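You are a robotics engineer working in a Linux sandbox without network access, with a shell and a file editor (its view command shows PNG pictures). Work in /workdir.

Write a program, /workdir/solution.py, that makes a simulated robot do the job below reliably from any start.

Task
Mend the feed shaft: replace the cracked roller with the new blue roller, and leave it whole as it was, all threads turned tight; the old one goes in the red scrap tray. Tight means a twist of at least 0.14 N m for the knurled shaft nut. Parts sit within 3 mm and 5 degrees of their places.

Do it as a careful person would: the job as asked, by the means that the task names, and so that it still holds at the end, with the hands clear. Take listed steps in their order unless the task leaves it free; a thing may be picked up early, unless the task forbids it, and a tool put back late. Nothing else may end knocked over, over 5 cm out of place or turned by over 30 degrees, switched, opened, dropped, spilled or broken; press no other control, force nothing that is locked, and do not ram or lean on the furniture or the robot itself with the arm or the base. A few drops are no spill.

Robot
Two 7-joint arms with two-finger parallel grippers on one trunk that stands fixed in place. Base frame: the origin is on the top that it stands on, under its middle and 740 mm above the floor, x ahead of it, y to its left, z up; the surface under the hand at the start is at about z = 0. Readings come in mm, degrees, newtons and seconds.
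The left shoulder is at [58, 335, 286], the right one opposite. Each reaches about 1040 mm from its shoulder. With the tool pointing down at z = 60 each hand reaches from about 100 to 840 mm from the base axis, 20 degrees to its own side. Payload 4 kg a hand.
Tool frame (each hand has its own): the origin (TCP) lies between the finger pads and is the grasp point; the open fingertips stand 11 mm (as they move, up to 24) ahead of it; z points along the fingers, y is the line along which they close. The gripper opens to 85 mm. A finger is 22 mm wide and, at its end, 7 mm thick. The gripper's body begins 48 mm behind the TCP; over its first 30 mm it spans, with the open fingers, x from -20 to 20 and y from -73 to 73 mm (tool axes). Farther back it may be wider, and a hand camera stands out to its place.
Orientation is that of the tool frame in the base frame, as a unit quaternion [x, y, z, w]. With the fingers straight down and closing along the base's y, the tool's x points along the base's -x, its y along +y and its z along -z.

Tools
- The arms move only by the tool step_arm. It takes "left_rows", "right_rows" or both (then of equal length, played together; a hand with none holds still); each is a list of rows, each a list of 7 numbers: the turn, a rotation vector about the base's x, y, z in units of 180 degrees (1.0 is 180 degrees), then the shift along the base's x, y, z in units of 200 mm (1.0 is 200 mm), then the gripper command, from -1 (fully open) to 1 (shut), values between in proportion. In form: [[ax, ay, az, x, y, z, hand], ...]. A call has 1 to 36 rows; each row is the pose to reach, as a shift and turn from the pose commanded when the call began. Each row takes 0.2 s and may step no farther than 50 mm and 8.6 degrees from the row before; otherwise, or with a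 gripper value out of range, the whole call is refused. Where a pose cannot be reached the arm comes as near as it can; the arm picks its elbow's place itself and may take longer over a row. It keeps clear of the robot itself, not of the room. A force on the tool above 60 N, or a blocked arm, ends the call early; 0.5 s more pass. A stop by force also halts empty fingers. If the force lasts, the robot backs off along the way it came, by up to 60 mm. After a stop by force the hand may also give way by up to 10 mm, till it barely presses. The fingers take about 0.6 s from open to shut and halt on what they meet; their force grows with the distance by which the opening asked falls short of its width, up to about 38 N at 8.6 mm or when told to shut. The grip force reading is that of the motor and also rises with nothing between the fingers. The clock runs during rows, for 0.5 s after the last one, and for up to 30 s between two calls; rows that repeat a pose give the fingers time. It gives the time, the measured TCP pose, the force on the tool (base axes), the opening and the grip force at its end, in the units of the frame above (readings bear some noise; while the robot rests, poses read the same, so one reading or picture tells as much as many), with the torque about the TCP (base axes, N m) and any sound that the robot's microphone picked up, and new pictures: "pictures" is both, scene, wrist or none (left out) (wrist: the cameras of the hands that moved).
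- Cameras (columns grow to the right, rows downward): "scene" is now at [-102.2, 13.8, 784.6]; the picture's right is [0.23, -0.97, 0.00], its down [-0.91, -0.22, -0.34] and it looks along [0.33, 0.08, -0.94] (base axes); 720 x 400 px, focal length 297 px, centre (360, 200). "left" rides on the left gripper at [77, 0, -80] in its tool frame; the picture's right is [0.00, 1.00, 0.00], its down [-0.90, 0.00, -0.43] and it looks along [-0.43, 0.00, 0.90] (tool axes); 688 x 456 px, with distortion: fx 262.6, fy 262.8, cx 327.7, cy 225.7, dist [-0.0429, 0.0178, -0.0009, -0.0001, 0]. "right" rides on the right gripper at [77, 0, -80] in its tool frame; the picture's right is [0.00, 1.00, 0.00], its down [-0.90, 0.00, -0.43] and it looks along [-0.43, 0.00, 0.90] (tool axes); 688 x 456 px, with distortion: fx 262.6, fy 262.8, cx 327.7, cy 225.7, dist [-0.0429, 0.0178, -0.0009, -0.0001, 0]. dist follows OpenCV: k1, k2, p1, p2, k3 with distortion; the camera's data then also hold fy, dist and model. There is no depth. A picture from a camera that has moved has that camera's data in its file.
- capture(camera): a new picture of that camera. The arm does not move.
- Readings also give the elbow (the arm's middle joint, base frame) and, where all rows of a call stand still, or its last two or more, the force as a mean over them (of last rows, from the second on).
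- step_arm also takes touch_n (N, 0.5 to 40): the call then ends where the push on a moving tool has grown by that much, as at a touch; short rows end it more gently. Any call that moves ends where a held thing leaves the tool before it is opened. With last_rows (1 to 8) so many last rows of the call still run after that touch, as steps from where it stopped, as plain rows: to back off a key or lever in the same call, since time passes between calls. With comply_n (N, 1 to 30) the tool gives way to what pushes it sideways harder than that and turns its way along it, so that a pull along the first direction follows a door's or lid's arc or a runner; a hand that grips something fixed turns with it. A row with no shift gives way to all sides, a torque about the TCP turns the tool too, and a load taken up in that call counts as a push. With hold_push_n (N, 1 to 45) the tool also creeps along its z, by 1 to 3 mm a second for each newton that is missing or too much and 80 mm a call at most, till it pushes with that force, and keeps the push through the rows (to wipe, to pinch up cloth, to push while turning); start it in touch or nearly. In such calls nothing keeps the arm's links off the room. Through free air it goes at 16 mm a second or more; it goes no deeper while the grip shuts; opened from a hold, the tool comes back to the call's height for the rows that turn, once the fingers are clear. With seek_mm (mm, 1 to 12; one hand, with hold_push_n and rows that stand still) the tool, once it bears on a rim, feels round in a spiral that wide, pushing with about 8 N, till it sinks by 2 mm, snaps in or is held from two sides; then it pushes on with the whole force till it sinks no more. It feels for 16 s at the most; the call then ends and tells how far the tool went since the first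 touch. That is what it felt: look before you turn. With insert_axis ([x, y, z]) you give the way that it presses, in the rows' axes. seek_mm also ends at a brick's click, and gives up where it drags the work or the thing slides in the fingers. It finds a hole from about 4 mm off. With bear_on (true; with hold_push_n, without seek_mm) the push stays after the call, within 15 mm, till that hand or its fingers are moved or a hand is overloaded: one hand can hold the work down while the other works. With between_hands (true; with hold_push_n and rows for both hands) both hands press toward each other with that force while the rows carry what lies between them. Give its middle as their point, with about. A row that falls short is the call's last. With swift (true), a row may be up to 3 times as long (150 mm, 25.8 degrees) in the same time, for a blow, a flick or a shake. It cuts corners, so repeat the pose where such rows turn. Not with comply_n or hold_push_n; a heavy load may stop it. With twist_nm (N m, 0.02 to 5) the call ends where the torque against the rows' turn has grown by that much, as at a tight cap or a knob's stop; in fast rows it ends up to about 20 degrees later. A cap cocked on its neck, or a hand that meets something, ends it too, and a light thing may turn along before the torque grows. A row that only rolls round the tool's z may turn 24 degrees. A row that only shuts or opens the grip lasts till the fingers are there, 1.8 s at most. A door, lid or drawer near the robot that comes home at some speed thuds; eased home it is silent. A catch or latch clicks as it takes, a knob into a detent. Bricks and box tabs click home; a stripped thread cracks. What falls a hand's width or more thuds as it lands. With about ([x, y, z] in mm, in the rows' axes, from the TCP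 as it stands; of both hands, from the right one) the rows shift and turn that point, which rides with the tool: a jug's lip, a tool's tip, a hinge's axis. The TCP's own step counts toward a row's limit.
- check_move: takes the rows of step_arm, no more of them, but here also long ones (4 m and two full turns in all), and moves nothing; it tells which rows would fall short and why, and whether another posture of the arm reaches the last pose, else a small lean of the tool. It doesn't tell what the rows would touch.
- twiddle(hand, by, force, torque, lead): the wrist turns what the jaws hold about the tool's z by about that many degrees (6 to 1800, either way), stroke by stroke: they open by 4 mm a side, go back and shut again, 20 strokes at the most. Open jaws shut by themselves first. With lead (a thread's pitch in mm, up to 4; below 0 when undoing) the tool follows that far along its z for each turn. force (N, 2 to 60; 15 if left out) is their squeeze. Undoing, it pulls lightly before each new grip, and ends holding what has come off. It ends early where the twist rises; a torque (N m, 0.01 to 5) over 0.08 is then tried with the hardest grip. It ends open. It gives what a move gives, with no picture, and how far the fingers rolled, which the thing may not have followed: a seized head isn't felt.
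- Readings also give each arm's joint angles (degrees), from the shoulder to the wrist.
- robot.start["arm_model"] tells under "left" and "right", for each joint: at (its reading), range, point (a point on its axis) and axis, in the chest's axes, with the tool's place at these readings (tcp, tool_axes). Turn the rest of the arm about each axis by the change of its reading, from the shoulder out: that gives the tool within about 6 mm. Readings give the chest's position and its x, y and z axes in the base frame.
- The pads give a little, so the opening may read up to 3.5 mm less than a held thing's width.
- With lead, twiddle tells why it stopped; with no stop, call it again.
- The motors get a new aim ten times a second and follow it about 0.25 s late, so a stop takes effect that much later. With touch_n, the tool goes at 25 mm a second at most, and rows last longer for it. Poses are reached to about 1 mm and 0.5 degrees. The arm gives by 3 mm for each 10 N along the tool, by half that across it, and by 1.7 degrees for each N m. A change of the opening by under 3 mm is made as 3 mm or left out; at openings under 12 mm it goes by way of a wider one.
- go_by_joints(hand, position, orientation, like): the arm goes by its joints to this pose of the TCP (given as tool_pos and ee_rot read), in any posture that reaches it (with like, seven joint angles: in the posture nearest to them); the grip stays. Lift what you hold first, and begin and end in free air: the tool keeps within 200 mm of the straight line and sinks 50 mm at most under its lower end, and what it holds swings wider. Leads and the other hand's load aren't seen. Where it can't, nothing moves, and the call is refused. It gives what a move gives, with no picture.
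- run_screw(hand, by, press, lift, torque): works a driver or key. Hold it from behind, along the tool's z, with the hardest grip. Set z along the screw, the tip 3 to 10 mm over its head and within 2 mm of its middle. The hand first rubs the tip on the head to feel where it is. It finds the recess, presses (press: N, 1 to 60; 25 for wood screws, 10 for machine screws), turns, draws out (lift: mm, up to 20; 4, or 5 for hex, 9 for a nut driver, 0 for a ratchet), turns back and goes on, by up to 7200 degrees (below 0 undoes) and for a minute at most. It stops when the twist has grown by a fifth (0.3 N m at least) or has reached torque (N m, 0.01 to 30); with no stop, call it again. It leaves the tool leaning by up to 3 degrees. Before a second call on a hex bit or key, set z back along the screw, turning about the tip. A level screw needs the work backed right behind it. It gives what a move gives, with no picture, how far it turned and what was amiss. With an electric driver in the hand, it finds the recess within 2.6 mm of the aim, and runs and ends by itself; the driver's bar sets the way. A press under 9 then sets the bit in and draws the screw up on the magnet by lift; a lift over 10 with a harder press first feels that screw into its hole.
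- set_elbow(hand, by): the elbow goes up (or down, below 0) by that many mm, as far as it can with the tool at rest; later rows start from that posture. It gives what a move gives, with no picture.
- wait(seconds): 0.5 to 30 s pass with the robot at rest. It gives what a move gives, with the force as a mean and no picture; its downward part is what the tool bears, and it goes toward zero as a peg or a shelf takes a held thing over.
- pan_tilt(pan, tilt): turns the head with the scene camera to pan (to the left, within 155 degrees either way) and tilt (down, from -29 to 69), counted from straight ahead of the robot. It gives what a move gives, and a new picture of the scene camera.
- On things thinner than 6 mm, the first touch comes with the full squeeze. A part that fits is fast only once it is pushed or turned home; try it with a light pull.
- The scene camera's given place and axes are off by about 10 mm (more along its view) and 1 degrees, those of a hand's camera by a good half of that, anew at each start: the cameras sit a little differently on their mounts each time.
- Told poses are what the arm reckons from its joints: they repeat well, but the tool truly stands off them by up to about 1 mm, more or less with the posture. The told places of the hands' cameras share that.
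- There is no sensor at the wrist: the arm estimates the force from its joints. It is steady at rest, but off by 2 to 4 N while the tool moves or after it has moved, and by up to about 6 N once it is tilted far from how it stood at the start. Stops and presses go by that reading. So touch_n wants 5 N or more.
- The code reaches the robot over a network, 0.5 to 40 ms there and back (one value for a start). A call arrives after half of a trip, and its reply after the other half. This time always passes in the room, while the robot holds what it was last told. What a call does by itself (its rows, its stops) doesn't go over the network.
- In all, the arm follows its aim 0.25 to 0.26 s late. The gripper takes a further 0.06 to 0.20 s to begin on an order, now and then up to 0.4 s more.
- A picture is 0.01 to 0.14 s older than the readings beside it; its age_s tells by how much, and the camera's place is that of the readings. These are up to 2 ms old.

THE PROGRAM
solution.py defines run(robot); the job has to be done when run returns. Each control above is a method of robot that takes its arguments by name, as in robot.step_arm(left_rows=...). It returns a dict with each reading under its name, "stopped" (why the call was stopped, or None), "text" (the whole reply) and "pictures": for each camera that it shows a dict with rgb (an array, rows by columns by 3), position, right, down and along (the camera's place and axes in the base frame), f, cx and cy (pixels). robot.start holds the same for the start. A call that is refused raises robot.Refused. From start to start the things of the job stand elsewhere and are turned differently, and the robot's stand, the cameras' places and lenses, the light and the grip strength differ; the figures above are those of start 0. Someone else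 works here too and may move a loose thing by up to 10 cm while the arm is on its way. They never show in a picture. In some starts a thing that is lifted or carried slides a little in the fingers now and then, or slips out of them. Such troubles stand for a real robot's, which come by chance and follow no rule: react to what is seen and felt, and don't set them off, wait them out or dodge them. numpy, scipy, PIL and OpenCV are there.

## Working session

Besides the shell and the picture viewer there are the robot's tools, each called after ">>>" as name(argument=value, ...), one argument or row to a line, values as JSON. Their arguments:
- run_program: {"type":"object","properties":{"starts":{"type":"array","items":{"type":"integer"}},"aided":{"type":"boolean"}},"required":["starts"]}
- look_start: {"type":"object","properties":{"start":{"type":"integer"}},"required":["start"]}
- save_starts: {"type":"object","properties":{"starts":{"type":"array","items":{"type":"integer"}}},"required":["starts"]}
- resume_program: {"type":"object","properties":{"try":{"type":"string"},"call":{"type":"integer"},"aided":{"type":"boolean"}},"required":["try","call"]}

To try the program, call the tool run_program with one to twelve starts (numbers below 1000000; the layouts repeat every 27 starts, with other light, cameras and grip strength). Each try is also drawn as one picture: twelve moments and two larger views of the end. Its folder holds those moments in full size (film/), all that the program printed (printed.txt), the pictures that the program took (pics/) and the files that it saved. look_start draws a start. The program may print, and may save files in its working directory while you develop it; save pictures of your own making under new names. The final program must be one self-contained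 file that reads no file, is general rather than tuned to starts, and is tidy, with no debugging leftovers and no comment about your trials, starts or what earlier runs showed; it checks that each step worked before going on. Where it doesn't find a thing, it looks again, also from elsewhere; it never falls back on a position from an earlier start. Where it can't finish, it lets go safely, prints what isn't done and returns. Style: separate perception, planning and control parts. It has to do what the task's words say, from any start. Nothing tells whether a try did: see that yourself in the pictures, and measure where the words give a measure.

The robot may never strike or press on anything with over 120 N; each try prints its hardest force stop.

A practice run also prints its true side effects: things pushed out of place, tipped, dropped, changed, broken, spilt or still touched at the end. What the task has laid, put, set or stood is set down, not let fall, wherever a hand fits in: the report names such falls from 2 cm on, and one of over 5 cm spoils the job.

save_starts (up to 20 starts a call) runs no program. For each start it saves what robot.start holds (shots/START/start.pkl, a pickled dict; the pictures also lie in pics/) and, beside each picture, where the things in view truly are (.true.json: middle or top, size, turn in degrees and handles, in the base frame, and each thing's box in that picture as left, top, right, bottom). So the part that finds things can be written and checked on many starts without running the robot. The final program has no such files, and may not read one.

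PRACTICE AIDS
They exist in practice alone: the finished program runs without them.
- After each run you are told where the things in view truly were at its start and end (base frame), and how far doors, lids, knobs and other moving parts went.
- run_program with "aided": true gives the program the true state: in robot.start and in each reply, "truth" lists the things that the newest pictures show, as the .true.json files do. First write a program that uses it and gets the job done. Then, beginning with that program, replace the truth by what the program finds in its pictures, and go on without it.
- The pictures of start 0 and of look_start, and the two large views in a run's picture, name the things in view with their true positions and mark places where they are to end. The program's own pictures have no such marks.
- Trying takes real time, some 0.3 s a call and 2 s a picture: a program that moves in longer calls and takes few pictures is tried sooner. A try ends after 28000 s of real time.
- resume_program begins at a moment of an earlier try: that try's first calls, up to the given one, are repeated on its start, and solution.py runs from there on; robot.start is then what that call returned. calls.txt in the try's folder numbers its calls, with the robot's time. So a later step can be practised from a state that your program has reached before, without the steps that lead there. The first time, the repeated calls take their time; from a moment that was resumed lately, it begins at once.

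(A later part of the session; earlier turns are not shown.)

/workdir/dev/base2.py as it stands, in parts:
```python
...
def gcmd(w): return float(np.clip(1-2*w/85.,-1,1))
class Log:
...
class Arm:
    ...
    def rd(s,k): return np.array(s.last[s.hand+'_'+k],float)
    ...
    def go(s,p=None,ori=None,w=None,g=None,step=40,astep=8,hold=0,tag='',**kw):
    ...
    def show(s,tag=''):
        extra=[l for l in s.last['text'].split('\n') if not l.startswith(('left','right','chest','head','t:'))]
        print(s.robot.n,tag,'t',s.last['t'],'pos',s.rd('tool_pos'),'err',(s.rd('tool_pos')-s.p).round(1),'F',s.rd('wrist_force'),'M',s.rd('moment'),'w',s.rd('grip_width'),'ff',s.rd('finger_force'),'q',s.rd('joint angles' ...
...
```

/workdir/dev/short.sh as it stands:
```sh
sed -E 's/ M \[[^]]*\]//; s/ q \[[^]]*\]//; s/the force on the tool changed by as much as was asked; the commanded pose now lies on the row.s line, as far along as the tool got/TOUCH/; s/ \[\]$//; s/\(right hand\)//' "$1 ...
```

```bash
cd /workdir; cat > dev/e5.py <<'E'
def nut(A):
    T=[t for t in A.last['truth'] if 'nut' in t['name']]
    print('      nut',[(t['centre'],t['tilt'],t['yaw'],{k:v for k,v in t.items() if k not in('name','centre','tilt','yaw','size','box','foot_top_z')}) for t in T],'az',az(A))
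def az(A):
    x=Rot.from_quat(A.rd('ee_rot')).as_matrix()[:,0]; return round(float(np.degrees(np.arctan2(x[1],x[0]))),1)
def roll(A,by,g,dz=0,rate=20,**kw):
    n=int(np.ceil(abs(by)/rate)); rows=[[0,0,0,0,0,0,g]]+[[0,0,by*k/n/180,0,0,dz*k/n/200,g] for k in range(1,n+1)]
    A.last=A.robot.step_arm(right_rows=rows,**kw); A.g=g; A.R=Rot.from_euler('z',by,degrees=True)*A.R; A.p[2]+=dz; A.show('roll %d'%by); nut(A)
    if A.last['stopped']: A.R=Rot.from_quat(A.rd('ee_rot'))
def run(robot):
    robot=Log(robot); print(list(robot.start))
    A=Arm(robot,'right'); A.g=1.
    A.go(A.p+[0,0,-1]); roll(A,80,1.)
    for k in range(22):
        roll(A,-150,1.,dz=-0.5,twist_nm=0.2)
        if A.last['stopped']: print(A.last['stopped']); 
        if A.last['stopped'] and k>8: break
        roll(A,100-az(A),gcmd(40))
    A.last=robot.wait(seconds=1); A.show()
    A.go(w=42); A.go(A.p+[0,0,40]); nut(A)
E
cat dev/kin.py dev/base2.py dev/e5.py > solution.py
```

```text
(no output)
```

>>> resume_program(
  try="006_start0",
  call=180,
  aided=true,
)

```text
start 0: the program ran to its end; ended at 449 s after 34 calls; force stops 0; side effects: none; picture: runs/007_start0/film.png
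truly, at the start (base frame, mm): drive gear middle [151.0, 127.0, 41.0], turned -86.0 degrees; short spacer middle [151.0, 127.0, 54.0], turned -86.0 degrees; blue roller middle [81.0, 168.0, 12.0], turned -177.0 degrees; long spacer middle [151.0, 127.0, 103.0], turned -86.0 degrees; blue roller middle [151.0, 127.0, 132.0], turned -86.0 degrees; brass bush middle [151.0, 127.0, 151.0], turned -86.0 degrees; belt pulley middle [151.0, 127.0, 164.0], turned -86.0 degrees; knurled shaft nut middle [151.0, 127.0, 177.0], turned -86.0 degrees; cracked roller middle [151.0, 127.0, 74.0], turned -86.0 degrees; feed scrap top [212.0, -159.0, 4.0], turned -86.0 degrees; leaflet middle [454.0, 252.0, 133.0], turned -86.0 degrees; red scrap tray middle [212.0, -159.0, 15.0], turned -86.0 degrees
truly, at the end (base frame, mm): drive gear middle [151.0, 127.0, 41.0], turned -86.0 degrees; short spacer middle [151.0, 127.0, 54.0], turned -86.0 degrees; blue roller middle [151.0, 127.0, 74.0], turned -179.0 degrees; long spacer middle [151.0, 127.0, 103.0], turned -88.0 degrees; blue roller middle [151.0, 127.0, 132.0], turned -86.0 degrees; brass bush middle [152.0, 127.0, 151.0], turned -92.0 degrees; belt pulley middle [151.0, 128.0, 164.0], turned -86.0 degrees; knurled shaft nut middle [151.0, 127.0, 177.0], turned -52.0 degrees; cracked roller middle [212.0, -160.0, 16.0], turned -16.0 degrees; feed scrap top [212.0, -159.0, 4.0], turned -86.0 degrees; leaflet middle [454.0, 252.0, 133.0], turned -86.0 degrees; red scrap tray middle [212.0, -159.0, 15.0], turned -86.0 degrees
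151.1 127.6 199.1] err [ 0.3  0.8 -0.1] F [ 0.6  0.2 -1.5] M [-0.11  0.07 -0.03] w 40.3 ff 0.1 q [ 39.  50. -76.  91.  49.  79. -20.] []
      nut [([151.0, 127.0, 179.0], 0, 85.0, {})] az 100.6
25 roll -150 t 426.4 pos [150.9 126.5 197.7] err [ 0.1 -0.3 -1. ] F [ 3.4 -2.3  0.3] M [0.09 0.04 0.05] w 26.8 ff 38.3 q [ 104.   30.   40.   93.  -21.   64. -109.] []
      nut [([151.0, 127.0, 178.0], 0, -65.0, {})] az -49.9
26 roll 149 t 429.2 pos [150.8 127.5 198.4] err [ 0.   0.7 -0.3] F [ 1.  -0.2 -1.4] M [0.02 0.13 0.06] w 40.0 ff 0.1 q [ 39.  50. -76.  91.  49.  79. -20.] []
      nut [([151.0, 127.0, 178.0], 0, -65.0, {})] az 100.3
27 roll -150 t 432.1 pos [150.9 126.5 197.3] err [ 0.1 -0.3 -0.9] F [ 3.5 -4.  -0.1] M [-0.03  0.04  0.13] w 26.8 ff 38.0 q [ 105.   30.   40.   94.  -21.   64. -109.] []
      nut [([151.0, 127.0, 178.0], 0, 145.0, {})] az -50.3
28 roll 150 t 435.5 pos [151.1 127.2 198.2] err [0.3 0.4 0. ] F [-1.1 -0.6 -0.9] M [-0.04 -0.18 -0.07] w 40.3 ff 0.0 q [ 39.  50. -76.  91.  49.  79. -20.] []
      nut [([151.0, 127.0, 178.0], 0, 144.0, {})] az 100.5
29 roll -150 t 439.7 pos [150.8 126.6 197.2] err [ 0.  -0.2 -0.5] F [ 3.3 -1.7 -0.4] M [-0.1  -0.1   0.05] w 27.3 ff 37.0 q [ 105.   30.   40.   94.  -21.   64. -109.] []
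      nut [([151.0, 127.0, 177.0], 0, -6.0, {})] az -49.8
30 roll 149 t 443.3 pos [150.9 126.9 197.1] err [ 0.1  0.1 -0.6] F [ 1.2  0.4 -0.6] M [-0.1   0.07 -0.02] w 40.3 ff 0.0 q [ 39.  50. -76.  91.  49.  78. -20.] []
      nut [([151.0, 127.0, 177.0], 0, -6.0, {})] az 100.6
31 roll -150 t 445.2 pos [149.8 126.4 196.7] err [-1.  -0.4 -0.5] F [-1.  -3.1 -0.2] M [ 0.03 -0.15 -0.16] w 26.8 ff 38.0 q [ 52.  34. -42.  91.  24.  65. -47.] ['stopped in row 5 (right hand): the torque grew by the amount asked; the commanded pose is now the measured one']
      nut [([151.0, 127.0, 177.0], 0, -52.0, {})] az 52.9
stopped in row 5 (right hand): the torque grew by the amount asked; the commanded pose is now the measured one
32  t 446.8 pos [149.9 126.4 196.7] err [-0.9 -0.4 -0.5] F [-1.2 -3.2 -0.2] M [ 0.06 -0.1  -0.18] w 26.8 ff 38.2 q [ 52.  34. -42.  91.  24.  65. -47.] []
33  t 447.9 pos [150.9 127.3 196.5] err [ 0.1  0.5 -0.7] F [-0.4  0.1 -1. ] M [ 0.   -0.11  0.04] w 42.4 ff 0.1 q [ 52.  34. -42.  91.  24.  65. -46.] []
34  t 449.4 pos [152.  127.1 235.9] err [ 1.2  0.3 -1.3] F [ 0.1 -0.4 -0.4] M [0.01 0.05 0.07] w 42.4 ff 0.0 q [ 52.  31. -43.  87.  22.  71. -44.] []
      nut [([151.0, 127.0, 177.0], 0, -52.0, {})] az 53.5
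```

```bash
ls /workdir/runs
```

```text
003_start0
004_start0
005_start0
006_start0
006_start27
006_start54
007_start0
```

```bash
cd /workdir; sh dev/short.sh runs/007_start0/printed.txt | grep -A1 "roll -\|roll 80" | grep -v '^--' | paste - - | cut -c1-200; head -c 600 runs/007_start0/printed.txt; python3 - <<'E'
import json
L=[json.loads(l) for l in open('/workdir/runs/007_start0/log.jsonl')]
print(L[30]['reply']['text']); print([k for k in L[30]['reply']])
E
```

```text
2 roll 80 t 353.0 pos [150.6 126.8 205.3] err [-0.2  0.   0.6] F [-0.2 -2.3  2. ] w 27.6 ff 38.0	      nut [([151.0, 127.0, 184.0], 0, -58.0, {})] az 99.7
3 roll -150 t 356.4 pos [150.5 126.9 204.5] err [-0.3  0.1  0.3] F [-0.3 -0.6 -1.5] w 27.6 ff 37.8	      nut [([151.0, 127.0, 184.0], 0, 152.0, {})] az -50.2
5 roll -150 t 363.2 pos [150.6 126.9 203.2] err [-0.2  0.1 -0.5] F [ 1.2 -0.8  0.9] w 27.6 ff 37.4	      nut [([151.0, 127.0, 183.0], 0, 1.0, {})] az -49.8
7 roll -150 t 369.4 pos [150.7 126.5 202.6] err [-0.1 -0.3 -0.6] F [ 4.  -1.4  0.1] w 27.6 ff 38.1	      nut [([151.0, 127.0, 183.0], 0, -150.0, {})] az -50.5
9 roll -150 t 376.4 pos [150.5 126.7 202. ] err [-0.3 -0.1 -0.7] F [ 3.1  0.4 -0.9] w 27.3 ff 37.9	      nut [([151.0, 127.0, 182.0], 0, 58.0, {})] az -49.8
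11 roll -150 t 383.1 pos [150.5 126.7 201.5] err [-0.3 -0.1 -0.7] F [ 4.   1.1 -0.8] w 27.3 ff 38.0	      nut [([151.0, 127.0, 182.0], 0, -92.0, {})] az -49.8
13 roll -150 t 388.8 pos [150.3 127.2 201. ] err [-0.5  0.4 -0.7] F [ 2.5 -0.7 -0.8] w 27.3 ff 37.5	      nut [([151.0, 127.0, 181.0], 0, 116.0, {})] az -50.2
15 roll -150 t 395.8 pos [150.3 127.2 200.4] err [-0.5  0.4 -0.8] F [0.9 0.3 0.6] w 27.3 ff 38.2	      nut [([151.0, 127.0, 181.0], 0, -33.0, {})] az -49.7
17 roll -150 t 401.8 pos [150.5 127.1 200. ] err [-0.3  0.3 -0.7] F [ 2.3 -0.3  0.6] w 27.3 ff 37.6	      nut [([151.0, 127.0, 180.0], 0, 176.0, {})] az -50.4
19 roll -150 t 408.3 pos [150.7 126.4 199.1] err [-0.1 -0.4 -1.1] F [ 3.1 -1.6 -0.2] w 27.3 ff 37.7	      nut [([151.0, 127.0, 180.0], 0, 26.0, {})] az -49.9
21 roll -150 t 414.6 pos [150.5 126.8 199.5] err [-0.3  0.  -0.2] F [3.5 1.2 0.2] w 26.8 ff 37.5	      nut [([151.0, 127.0, 179.0], 0, -125.0, {})] az -50.1
23 roll -150 t 420.5 pos [150.5 126.6 198.4] err [-0.3 -0.2 -0.8] F [ 3.6 -0.1  0.1] w 26.8 ff 37.1	      nut [([151.0, 127.0, 179.0], 0, 85.0, {})] az -49.9
25 roll -150 t 426.4 pos [150.9 126.5 197.7] err [ 0.1 -0.3 -1. ] F [ 3.4 -2.3  0.3] w 26.8 ff 38.3	      nut [([151.0, 127.0, 178.0], 0, -65.0, {})] az -49.9
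27 roll -150 t 432.1 pos [150.9 126.5 197.3] err [ 0.1 -0.3 -0.9] F [ 3.5 -4.  -0.1] w 26.8 ff 38.0	      nut [([151.0, 127.0, 178.0], 0, 145.0, {})] az -50.3
29 roll -150 t 439.7 pos [150.8 126.6 197.2] err [ 0.  -0.2 -0.5] F [ 3.3 -1.7 -0.4] w 27.3 ff 37.0	      nut [([151.0, 127.0, 177.0], 0, -6.0, {})] az -49.8
31 roll -150 t 445.2 pos [149.8 126.4 196.7] err [-1.  -0.4 -0.5] F [-1.  -3.1 -0.2] w 26.8 ff 38.0 ['stopped in row 5 : the torque grew by the amount asked; the commanded pose is now the measured one
['stopped', 'text', 't', 'left_tool_pos', 'left_ee_rot', 'left_wrist_force', 'left_moment', 'left_grip_width', 'left_finger_force', 'left_joint angles', 'left_elbow', 'right_tool_pos', 'right_ee_rot', 'right_wrist_force', 'right_moment', 'right_grip_width', 'right_finger_force', 'right_joint angles', 'right_elbow', 'chest position', 'chest axes', 'head pan, tilt', 'taken', 'truth', 'pictures', 'arm_model']
1  t 351.3 pos [150.8 126.8 205.6] err [0.  0.  0.9] F [ 0.3 -0.7  2.7] M [-0.05 -0.01 -0.02] w 27.3 ff 37.3 q [ 66.  28. -19.  91.  10.  63. -68.] []
2 roll 80 t 353.0 pos [150.6 126.8 205.t: 445.2
left_tool_pos: [316.7, 441.7, 459.3]
left_ee_rot: [0.0, 1.0, 0.0, 0.0]
left_wrist_force: [0.6, 0.6, 0.6]
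left_moment: [-0.13, 0.01, 0.01]
left_grip_width: 85.3
left_finger_force: 0.0
left_joint angles: [-25.4, -3.7, -1.5, 82.2, -0.1, 101.6, -156.1]
left_elbow: [32.9, 323.0, 705.9]
right_tool_pos: [149.8, 126.4, 196.7]
right_ee_rot: [0.895, 0.445, -0.001, 0.0]
right_wrist_force: [-1.0, -3.1, -0.2]
right_moment: [0.03, -0.15, -0.16]
right_grip_width: 26.8
right_finger_force: 38.0
right_joint angles: [52.4, 33.5, -41.7, 91.2, 24.0, 64.6, -46.9]
right_elbow: [205.2, -153.0, 639.1]
right joints allow a turn about the tool's z of: [180.0, -260.0]
chest position: [0.1, 0.1, 285.8]
chest axes: [[1.0, -0.0001, 0.0], [0.0001, 1.0, 0.0], [0.0, 0.0, 1.0]]
head pan, tilt: [13.4, 70.0]
stopped in row 5 (right hand): the torque grew by the amount asked; the commanded pose is now the measured one
['stopped', 'text', 't', 'left_tool_pos', 'left_ee_rot', 'left_wrist_force', 'left_moment', 'left_grip_width', 'left_finger_force', 'left_joint angles', 'left_elbow', 'right_tool_pos', 'right_ee_rot', 'right_wrist_force', 'right_moment', 'right_grip_width', 'right_finger_force', 'right_joint angles', 'right_elbow', "right joints allow a turn about the tool's z of", 'chest position', 'chest axes', 'head pan, tilt', 'stopped in row 5 (right hand)', 'truth']
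```

```bash
cd /workdir; ls; ls dev; cat dev/kin.py; cat dev/base2.py
```

```text
dev
pics
runs
shots
solution.py
start0
summ.py
base.py
base2.py
e1.py
e2.py
e3.py
e4.py
e5.py
feas.py
kin.py
mc.py
mont.py
short.sh
util.py
import numpy as np
from scipy.spatial.transform import Rotation as Rot

def tool_matrix(az, tilt):
    az, tilt = np.broadcast_arrays(np.radians(az), np.radians(tilt))
    ca, sa, ct, st = np.cos(az), np.sin(az), np.cos(tilt), np.sin(tilt)
    x = np.stack([ca*ct, sa*ct, -st], -1); y = np.stack([sa, -ca, 0*ca], -1); z = np.stack([-ca*st, -sa*st, -ct], -1)
    return np.stack([x, y, z], -1)

class Kin:
    def __init__(s, start, hand):
        m = start['arm_model'][hand]
        pts = np.array(start['chest position']) + np.array(m['point'] + [m['tcp']]) @ np.array(start['chest axes'])
        ax = np.array(m['axis']) @ np.array(start['chest axes'])
        s.shoulder = np.array([pts[0,0], pts[0,1], pts[1,2]])
        s.upper, s.fore, s.tool = (np.linalg.norm(pts[a]-pts[b]) for a, b in ((1,3),(3,5),(5,7)))
        s.sign = np.ones(7)
        for j in (0,2,4,6): s.sign[j] = np.sign(ax[j] @ (pts[j+1]-pts[j]))
        s.range = np.array(m['range'])
    def solve(s, p, R):
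        wrist = p - s.tool*R[...,2]; v = wrist - s.shoulder
        r = np.hypot(v[...,0], v[...,1]); a = np.arctan2(v[...,1], v[...,0])
        q4 = np.arccos(np.clip(((v**2).sum(-1) - s.upper**2 - s.fore**2)/(2*s.upper*s.fore), -1, 1))
        q2 = np.arctan2(r, v[...,2]) - np.arctan2(s.fore*np.sin(q4), s.upper + s.fore*np.cos(q4))
        F = tool_matrix(np.degrees(a), np.degrees(q2+q4)) * [1,-1,-1]
        M = np.swapaxes(F,-1,-2) @ R
        q5 = np.arctan2(M[...,1,2], M[...,0,2]); q6 = np.arccos(np.clip(M[...,2,2],-1,1)); q7 = np.arctan2(-M[...,2,1], M[...,2,0])
        q = np.degrees(np.stack([a,q2,0*a,q4,q5,q6,q7],-1))*s.sign
        elbow = s.shoulder + s.upper*np.stack([np.cos(a)*np.sin(q2), np.sin(a)*np.sin(q2), np.cos(q2)],-1)
        margin = np.minimum(q-s.range[:,0], s.range[:,1]-q)
        margin[...,3] = np.minimum(margin[...,3], q[...,3]-20)
        return q, elbow, wrist, np.minimum(margin.min(-1), (r-100)/4)

def tip_reach(w): return np.interp(w,[0,28,34,42,60,85],[24.3,24,23.4,22.4,19.5,11])
def hand_balls(w):
    t = tip_reach(w); h = w/2; k = 28+0.3*w
    b = [(84,0,-88,22),(55,0,-108,14),(52,22,-152,26),(52,-22,-152,26),(0,0,-70,21),(0,0,-118,40),(0,0,-165,46),(0,0,-215,46),(0,0,-262,46),(0,0,-310,56)]
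    for s in (1,-1):
        b += [(7,s*(h+3.5),t-4,4.5),(-7,s*(h+3.5),t-4,4.5),(0,s*(h+6),t-18,11),(0,s*(h+11),t-36,14),(0,s*(0.5*(h+k)+8),t-58,19),(0,s*k,-68,20),(0,s*22,-80,21)]
    return np.array(b,float)
def d_cyl(P,x,y,r,top):
    a=np.hypot(P[...,0]-x,P[...,1]-y)-r; b=P[...,2]-top
    return np.hypot(np.maximum(a,0),np.maximum(b,0))+np.minimum(np.maximum(a,b),0)
def d_box(P,c,yaw,half):
    d=np.abs((P-c)@Rot.from_euler('z',yaw,degrees=True).as_matrix())-half
    return np.linalg.norm(np.maximum(d,0),axis=-1)+np.minimum(d.max(-1),0)
def d_cap(P,a,b,r):
    a=np.array(a,float);b=np.array(b,float);t=np.clip((P-a)@(b-a)/((b-a)@(b-a)),0,1)
    return np.linalg.norm(P-a-t[...,None]*(b-a),axis=-1)-r
def d_leaf(P,c,yaw):
    L=(P-[c[0],c[1],0])@Rot.from_euler('z',yaw,degrees=True).as_matrix()
    slope=(-(L[...,1]+96.5)*265+L[...,2]*193)/np.hypot(265,193)
    return np.maximum(slope,d_box(P,np.array([c[0],c[1],132]),yaw,np.array([210,96.5,133])))
def d_robot(P):
    d=[d_cyl(P,0,0,48,85),d_box(P,np.array([-20,0,100.]),0,np.array([102,32,14.])),d_cap(P,(0,0,110),(-130,0,720),22)]
    for y in (330,-330): d+=[d_cyl(P,60,y,48,290),d_cap(P,(60,y,250),(60,y,290),64)]
    return np.min(d,0)
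import cv2, json
def gcmd(w): return float(np.clip(1-2*w/85.,-1,1))
class Log:
    def __init__(s,robot): s.r=robot; s.start=robot.start; s.Refused=robot.Refused; s.n=0; s.f=open('log.jsonl','w')
    def __getattr__(s,name):
        fn=getattr(s.r,name)
        def call(**kw):
            s.n+=1; r=fn(**kw)
            s.f.write(json.dumps(dict(n=s.n,call=name,kw=kw,reply={k:v for k,v in r.items() if k!='pictures'},pics=list(r.get('pictures',{}))),default=lambda o:np.asarray(o).tolist())+'\n'); s.f.flush()
            return r
        return call
class Arm:
    def __init__(s, robot, hand):
        s.robot=robot; s.hand=hand; s.last=robot.start; s.K=Kin(robot.start,hand) if 'arm_model' in robot.start else None; s.sync(); s.g=-1.0
    def sync(s):
        s.p=s.rd('tool_pos'); s.R=Rot.from_quat(s.rd('ee_rot'))
    def rd(s,k): return np.array(s.last[s.hand+'_'+k],float)
    def joints(s,p,az,tilt):
        R=tool_matrix(az,tilt); q=s.K.solve(np.array(p,float),R)[0]
        s.last=s.robot.go_by_joints(hand=s.hand,position=[float(v) for v in p],orientation=Rot.from_matrix(R).as_quat().tolist(),like=q.tolist()); s.p=np.array(p,float); s.R=Rot.from_matrix(R)
    def go(s,p=None,ori=None,w=None,g=None,step=40,astep=8,hold=0,tag='',**kw):
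        p=s.p if p is None else np.array(p,float); R=s.R if ori is None else Rot.from_matrix(tool_matrix(*ori)); g=(s.g if w is None else gcmd(w)) if g is None else g
        d=p-s.p; rv=(R*s.R.inv()).as_rotvec(degrees=True)
        n=int(min(36-hold,max(1,np.ceil(np.linalg.norm(d)/step),np.ceil(np.linalg.norm(rv)/astep))))
        rows=[[float(v) for v in list(rv*k/n/180)+list(d*k/n/200)+[g]] for k in range(1,n+1)]; rows+=[rows[-1]]*hold
        s.last=s.robot.step_arm(**{s.hand+'_rows':rows},**kw); s.g=g
        s.p=p; s.R=R; s.show(tag)
        if s.last['stopped'] or np.linalg.norm(s.rd('tool_pos')-p)>8: s.sync()
        return s.last
    def show(s,tag=''):
        extra=[l for l in s.last['text'].split('\n') if not l.startswith(('left','right','chest','head','t:'))]
        print(s.robot.n,tag,'t',s.last['t'],'pos',s.rd('tool_pos'),'err',(s.rd('tool_pos')-s.p).round(1),'F',s.rd('wrist_force'),'M',s.rd('moment'),'w',s.rd('grip_width'),'ff',s.rd('finger_force'),'q',s.rd('joint angles').round(),extra)
np.set_printoptions(suppress=True,linewidth=200)
def tcp(xy,z,az,tilt): return np.array([xy[0],xy[1],z])-16*tool_matrix(az,tilt)[:,2]
```

```bash
cd /workdir; cat dev/e4.py; cat dev/e5.py; cat dev/util.py; cat dev/feas.py; cat summ.py
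```

```text
def truth(robot,name,low=None):
    T=robot.capture(camera='right')['truth']
    r=[t for t in T if t['name']==name and (low is None or (t['centre'][2]<30)==low)]
    print('   truth',[(t['name'],t['centre'],t['tilt'],t['yaw']) for t in r])
    return r[0] if r else None
def roll(A,by,g,first=True,rate=23.5,**kw):
    n=int(np.ceil(abs(by)/rate)); rows=[[0,0,0,0,0,0,g]]+[[0,0,by*k/n/180,0,0,0,g] for k in range(1,n+1)]
    A.last=A.robot.step_arm(right_rows=rows,**kw); A.g=g; A.R=Rot.from_euler('z',by,degrees=True)*A.R; A.show('roll %d'%by)
    if A.last['stopped']: A.R=Rot.from_quat(A.rd('ee_rot'))
def at(xy,zb,part,az):
    d,h,seat,tilt,gz=PARTS[part]
    return tcp(xy,zb+gz,az,tilt) if tilt else np.array([xy[0],xy[1],zb+gz+tip_reach(d)])
PARTS={'knurled shaft nut':(28,12,171,0,2.5),'belt pulley':(34,12,158,0,2.5),'brass bush':(18,14,144,0,2.5),'blue roller':(30,24,120,0,6),'long spacer':(16,34,86,30,19),'cracked roller':(30,24,62,30,15.5),'spare':(30,24,62,30,15.5)}
S=np.array([151,127.])
def place(A,part,xy,az,z0=0):
    d,h,seat,tilt,gz=PARTS[part]
    A.go(at(xy,205,part,az),(az,tilt),tag='carry'); A.go(at(xy,z0+12,part,az),tag='down',pictures='wrist')
    A.go(at(xy,z0-4,part,az),step=2,touch_n=5,tag='set'); A.go(w=d+18,tag='open',pictures='wrist')
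    A.go(at(xy,50,part,az),pictures='wrist',tag='up'); print([ (t['name'],t['centre'],t['tilt']) for t in A.last['truth'] if t['name']==part]); A.go(at(xy,205,part,az))
def pick(A,part,xy,az):
    d,h,seat,tilt,gz=PARTS[part]
    A.go(at(xy,205,part,az),(az,tilt),w=d+18,tag='go'); A.go(at(xy,50,part,az),pictures='wrist')
    T=[t for t in A.last['truth'] if t['name']==part.replace('spare','blue roller') and t['centre'][2]<30]; T.sort(key=lambda t:np.hypot(*(np.array(t['centre'][:2])-xy)))
    print('   at',xy,[(t['centre'],t['tilt']) for t in T]); xy=np.array(T[0]['centre'][:2])
    A.go(at(xy,50,part,az)); A.go(at(xy,0,part,az),step=5,touch_n=12,tag='down',pictures='wrist'); A.go(g=1.,tag='grip',pictures='wrist'); A.go(at(xy,205,part,az),tag='lift')
def insert(A,part,az,off=(0,0),release=True):
    d,h,seat,tilt,gz=PARTS[part]; xy=S+off
    A.go(at(xy,225,part,az),(az,tilt),pictures='wrist',tag='over'); A.go(at(xy,187,part,az),step=20,pictures='wrist',tag='hover')
    print([ (t['name'],t['centre'],t['tilt']) for t in A.last['truth'] if t.get('centre',[0,0,0])[2]>185])
    A.go(at(xy,max(seat-3,170),part,az),step=2,touch_n=6,tag='enter')
    if A.last['stopped'] and 'nut' not in part:
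        A.last=A.robot.step_arm(right_rows=[[0,0,0,0,0,0,1.]]*3,hold_push_n=8,seek_mm=4,insert_axis=[0,0,-1]); A.sync(); A.show('seek')
    if 'nut' in part: return
    p=at(xy,seat-3,part,az); p[:2]=A.p[:2]
    A.go(p,step=5,touch_n=12,tag='slide',pictures='wrist'); A.go(w=d+18,tag='open'); A.go(at(xy,205,part,az),step=25,tag='up')
def run(robot):
    robot=Log(robot)
    A=Arm(robot,'right'); nut='knurled shaft nut'
    A.joints([250,0,380],-40,0); A.show()
    A.go([*S,240],(-50,0),w=42)
    for k in range(11):
        zb=min(171+1.25*k*235/360,179)
        A.go(at(S,zb,nut,0),step=10)
        roll(A,235,1.)
        if k>=7:
            A.go(A.p+[0,0,12],step=2,touch_n=8,tag='pull')
            if not A.last['stopped']: break
        roll(A,-235,gcmd(42))
        if k%3==0: truth(robot,nut)
    truth(robot,nut)
    A.go(A.p+[0,0,30],pictures='wrist')
    A.go(None,(60,0))
    spots={nut:(260,200),'belt pulley':(260,140),'brass bush':(260,80),'blue roller':(260,20),'long spacer':(190,20),'cracked roller':(212,-159)}
    place(A,nut,spots[nut],20)
    for part in list(spots)[1:]:
        d,h,seat,tilt,gz=PARTS[part]; az=-30 if tilt else 20
        A.go(at(S,205,part,az),(az,tilt),w=d+18,pictures='wrist'); A.go(at(S,seat+30,part,az),step=20); A.go(at(S,seat,part,az),step=5,touch_n=12,tag='at '+part,pictures='wrist')
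        A.go(g=1.,tag='grip',pictures='wrist'); A.go(at(S,190,part,az),step=5,touch_n=25,tag='pull'); A.go(at(S,225,part,az),pictures='wrist')
        place(A,part,spots[part],20 if not tilt else -30 if 'long' in part else 40,4 if 'crack' in part else 0)
    A.go([200,60,300],(100,30))
    pick(A,'spare',np.array([81,168.]),165); insert(A,'spare',165)
    A.go([200,60,300],(70,30))
    for part,off in (('long spacer',(0,0)),('blue roller',(0.8,0)),('brass bush',(0,1.5)),('belt pulley',(2.2,0)),(nut,(0,0))):
        az=-30 if PARTS[part][3] else 20
        pick(A,part,np.array(spots[part],float),az); insert(A,part,az,np.array(off))
    truth(robot,nut)
def nut(A):
    T=[t for t in A.last['truth'] if 'nut' in t['name']]
    print('      nut',[(t['centre'],t['tilt'],t['yaw'],{k:v for k,v in t.items() if k not in('name','centre','tilt','yaw','size','box','foot_top_z')}) for t in T],'az',az(A))
def az(A):
    x=Rot.from_quat(A.rd('ee_rot')).as_matrix()[:,0]; return round(float(np.degrees(np.arctan2(x[1],x[0]))),1)
def roll(A,by,g,dz=0,rate=20,**kw):
    n=int(np.ceil(abs(by)/rate)); rows=[[0,0,0,0,0,0,g]]+[[0,0,by*k/n/180,0,0,dz*k/n/200,g] for k in range(1,n+1)]
    A.last=A.robot.step_arm(right_rows=rows,**kw); A.g=g; A.R=Rot.from_euler('z',by,degrees=True)*A.R; A.p[2]+=dz; A.show('roll %d'%by); nut(A)
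    if A.last['stopped']: A.R=Rot.from_quat(A.rd('ee_rot'))
def run(robot):
    robot=Log(robot); print(list(robot.start))
    A=Arm(robot,'right'); A.g=1.
    A.go(A.p+[0,0,-1]); roll(A,80,1.)
    for k in range(22):
        roll(A,-150,1.,dz=-0.5,twist_nm=0.2)
        if A.last['stopped']: print(A.last['stopped']); 
        if A.last['stopped'] and k>8: break
        roll(A,100-az(A),gcmd(40))
    A.last=robot.wait(seconds=1); A.show()
    A.go(w=42); A.go(A.p+[0,0,40]); nut(A)
import json,cv2,numpy as np,pickle
def load(f):
    d=json.load(open(f[:-4]+'.json')); d={k:(np.array(v,float) if isinstance(v,list) else v) for k,v in d.items()}
    d['rgb']=cv2.imread(f)[:,:,::-1].copy(); return d
def proj(c,P):
    P=np.asarray(P,float)-c['position']; z=P@c['along']; x=P@c['right']/z; y=P@c['down']/z
    if 'dist' in c:
        k1,k2,p1,p2,k3=c['dist']; r=x*x+y*y; g=1+k1*r+k2*r*r
        x,y=x*g+2*p1*x*y+p2*(r+2*x*x), y*g+p1*(r+2*y*y)+2*p2*x*y
    return np.stack([c['f']*x+c['cx'],c.get('fy',c['f'])*y+c['cy']],-1)
def ray(c,u,v):
    K=np.array([[c['f'],0,c['cx']],[0,c.get('fy',c['f']),c['cy']],[0,0,1]])
    x,y=cv2.undistortPoints(np.array([[[u,v]]],float),K,np.array(c.get('dist',np.zeros(5))))[0,0]
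    d=c['along']+x*c['right']+y*c['down']; return d/np.linalg.norm(d)
def onz(c,u,v,z=0):
    d=ray(c,u,v); return c['position']+d*(z-c['position'][2])/d[2]
def tri(obs):
    A=np.zeros((3,3));b=np.zeros(3)
    for c,u,v in obs:
        d=ray(c,u,v);M=np.eye(3)-np.outer(d,d);A+=M;b+=M@c['position']
    return np.linalg.solve(A,b)
def ortho(c,x0=-300,x1=800,y0=-900,y1=900,res=3,z=0):
    X,Y=np.meshgrid(np.arange(x1,x0,-res),np.arange(y1,y0,-res),indexing='ij')
    uv=proj(c,np.stack([X,Y,np.full_like(X,z)],-1)).astype(np.float32)
    return cv2.remap(c['rgb'],uv[...,0],uv[...,1],cv2.INTER_LINEAR)
import glob,os
def runlog(run):
    L=[json.loads(l) for l in open(run+'/log.jsonl')]
    files={c:sorted(f for f in glob.glob(f'{run}/pics/*_{c}.png') if not os.path.basename(f).startswith('000_')) for c in ('left','right','scene')}
    for c in files: files[c].sort(key=lambda f:int(os.path.basename(f).split('_')[0]))
    for e in L: e['files']={c:files[c].pop(0) for c in e['pics'] if files[c]}
    return {e['n']:e for e in L}
import sys,json,pickle; sys.path.insert(0,'dev')
from kin import *
def layout(s):
    th={}
    for s2 in (s,):
      for c in ['scene','left','right']:
        for t in json.load(open(f'shots/{s2}/pics/000_{c}.true.json'))['things']:
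            th[(t['name'],tuple(t.get('centre',t.get('top'))))]=t
    L=list(th.values()); g=lambda n:[t for t in L if t['name']==n]
    return dict(shaft=g('knurled shaft nut')[0],leaf=g('leaflet')[0],tray=g('feed scrap')[0] if g('feed scrap') else None,spare=[t for t in g('blue roller') if t['centre'][2]<20][0])
if __name__=='__main__':
  AZ=np.arange(-180,180,10.)
  for s in range(27):
    st=pickle.load(open(f'shots/{s}/start.pkl','rb')); L=layout(s); sx,sy=L['shaft']['centre'][:2]
    print('==',s,(sx,sy),L['spare']['centre'][:2],L['tray']['top'][:2])
    for hand in ('left','right'):
        K=Kin(st,hand)
        def feas(xy,zs,tilt,w,stack):
            R=tool_matrix(AZ,tilt); ok=np.full(len(AZ),99.); jm=ok.copy()
            for z in zs:
                p=np.array([*xy,z])-16*R[...,2]; q,e,wr,m=K.solve(p,R); b=hand_balls(w)
                P=p[:,None]+np.einsum('nij,bj->nbi',R,b[:,:3])
                d=[d_robot(P),d_leaf(P,L['leaf']['centre'],L['leaf']['yaw'])]
                if stack: d+=[d_cyl(P,sx,sy,stack,183),d_box(P,np.array([*L['tray']['top'][:2],15]),L['tray']['yaw'],np.array([65,50,15]))]
                ok=np.minimum(ok,(np.min(d,0)-b[:,3]).min(1)); jm=np.minimum(jm,m)
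            return ''.join(' ' if j<3 else '.' if c<4 else 'o' if c<15 else '#' for c,j in zip(ok,jm))
        print('  ',hand[0],'|'+'|'.join([feas((sx,sy),[77,150,240],30,46,0),feas((sx,sy),[134,240],0,46,0),feas(L['spare']['centre'][:2],[15,100,230],30,46,5),feas(L['spare']['centre'][:2],[15,100,230],0,46,5),feas(L['tray']['top'][:2],[20,230],30,46,0)])+'|')
import json,pickle
for s in range(27):
    d=pickle.load(open(f'shots/{s}/start.pkl','rb'))
    th={}
    for c in ['scene','left','right']:
        for t in json.load(open(f'shots/{s}/pics/000_{c}.true.json'))['things']:
            th[(t['name'],tuple(t.get('centre',t.get('top'))))]=t
    L=list(th.values())
    nut=[t for t in L if 'nut' in t['name']]
    print('==',s,'L',d['left_tool_pos'],'R',d['right_tool_pos'],d['head pan, tilt'], d['pictures']['scene']['position'],d['pictures']['scene']['f'], d['pictures']['left']['f'])
    n=nut[0]['centre'] if nut else None
    st=sorted([t for t in L if 'centre' in t and n and abs(t['centre'][0]-n[0])<4 and abs(t['centre'][1]-n[1])<4],key=lambda t:t['centre'][2])
    print('  stack',n,st[0]['yaw'] if st else None,[(t['name'],t['size'][0],t['foot_top_z']) for t in st])
    print('  other',[(t['name'],t['centre'],t['size'],t['yaw']) for t in L if t not in st and 'centre' in t])
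```

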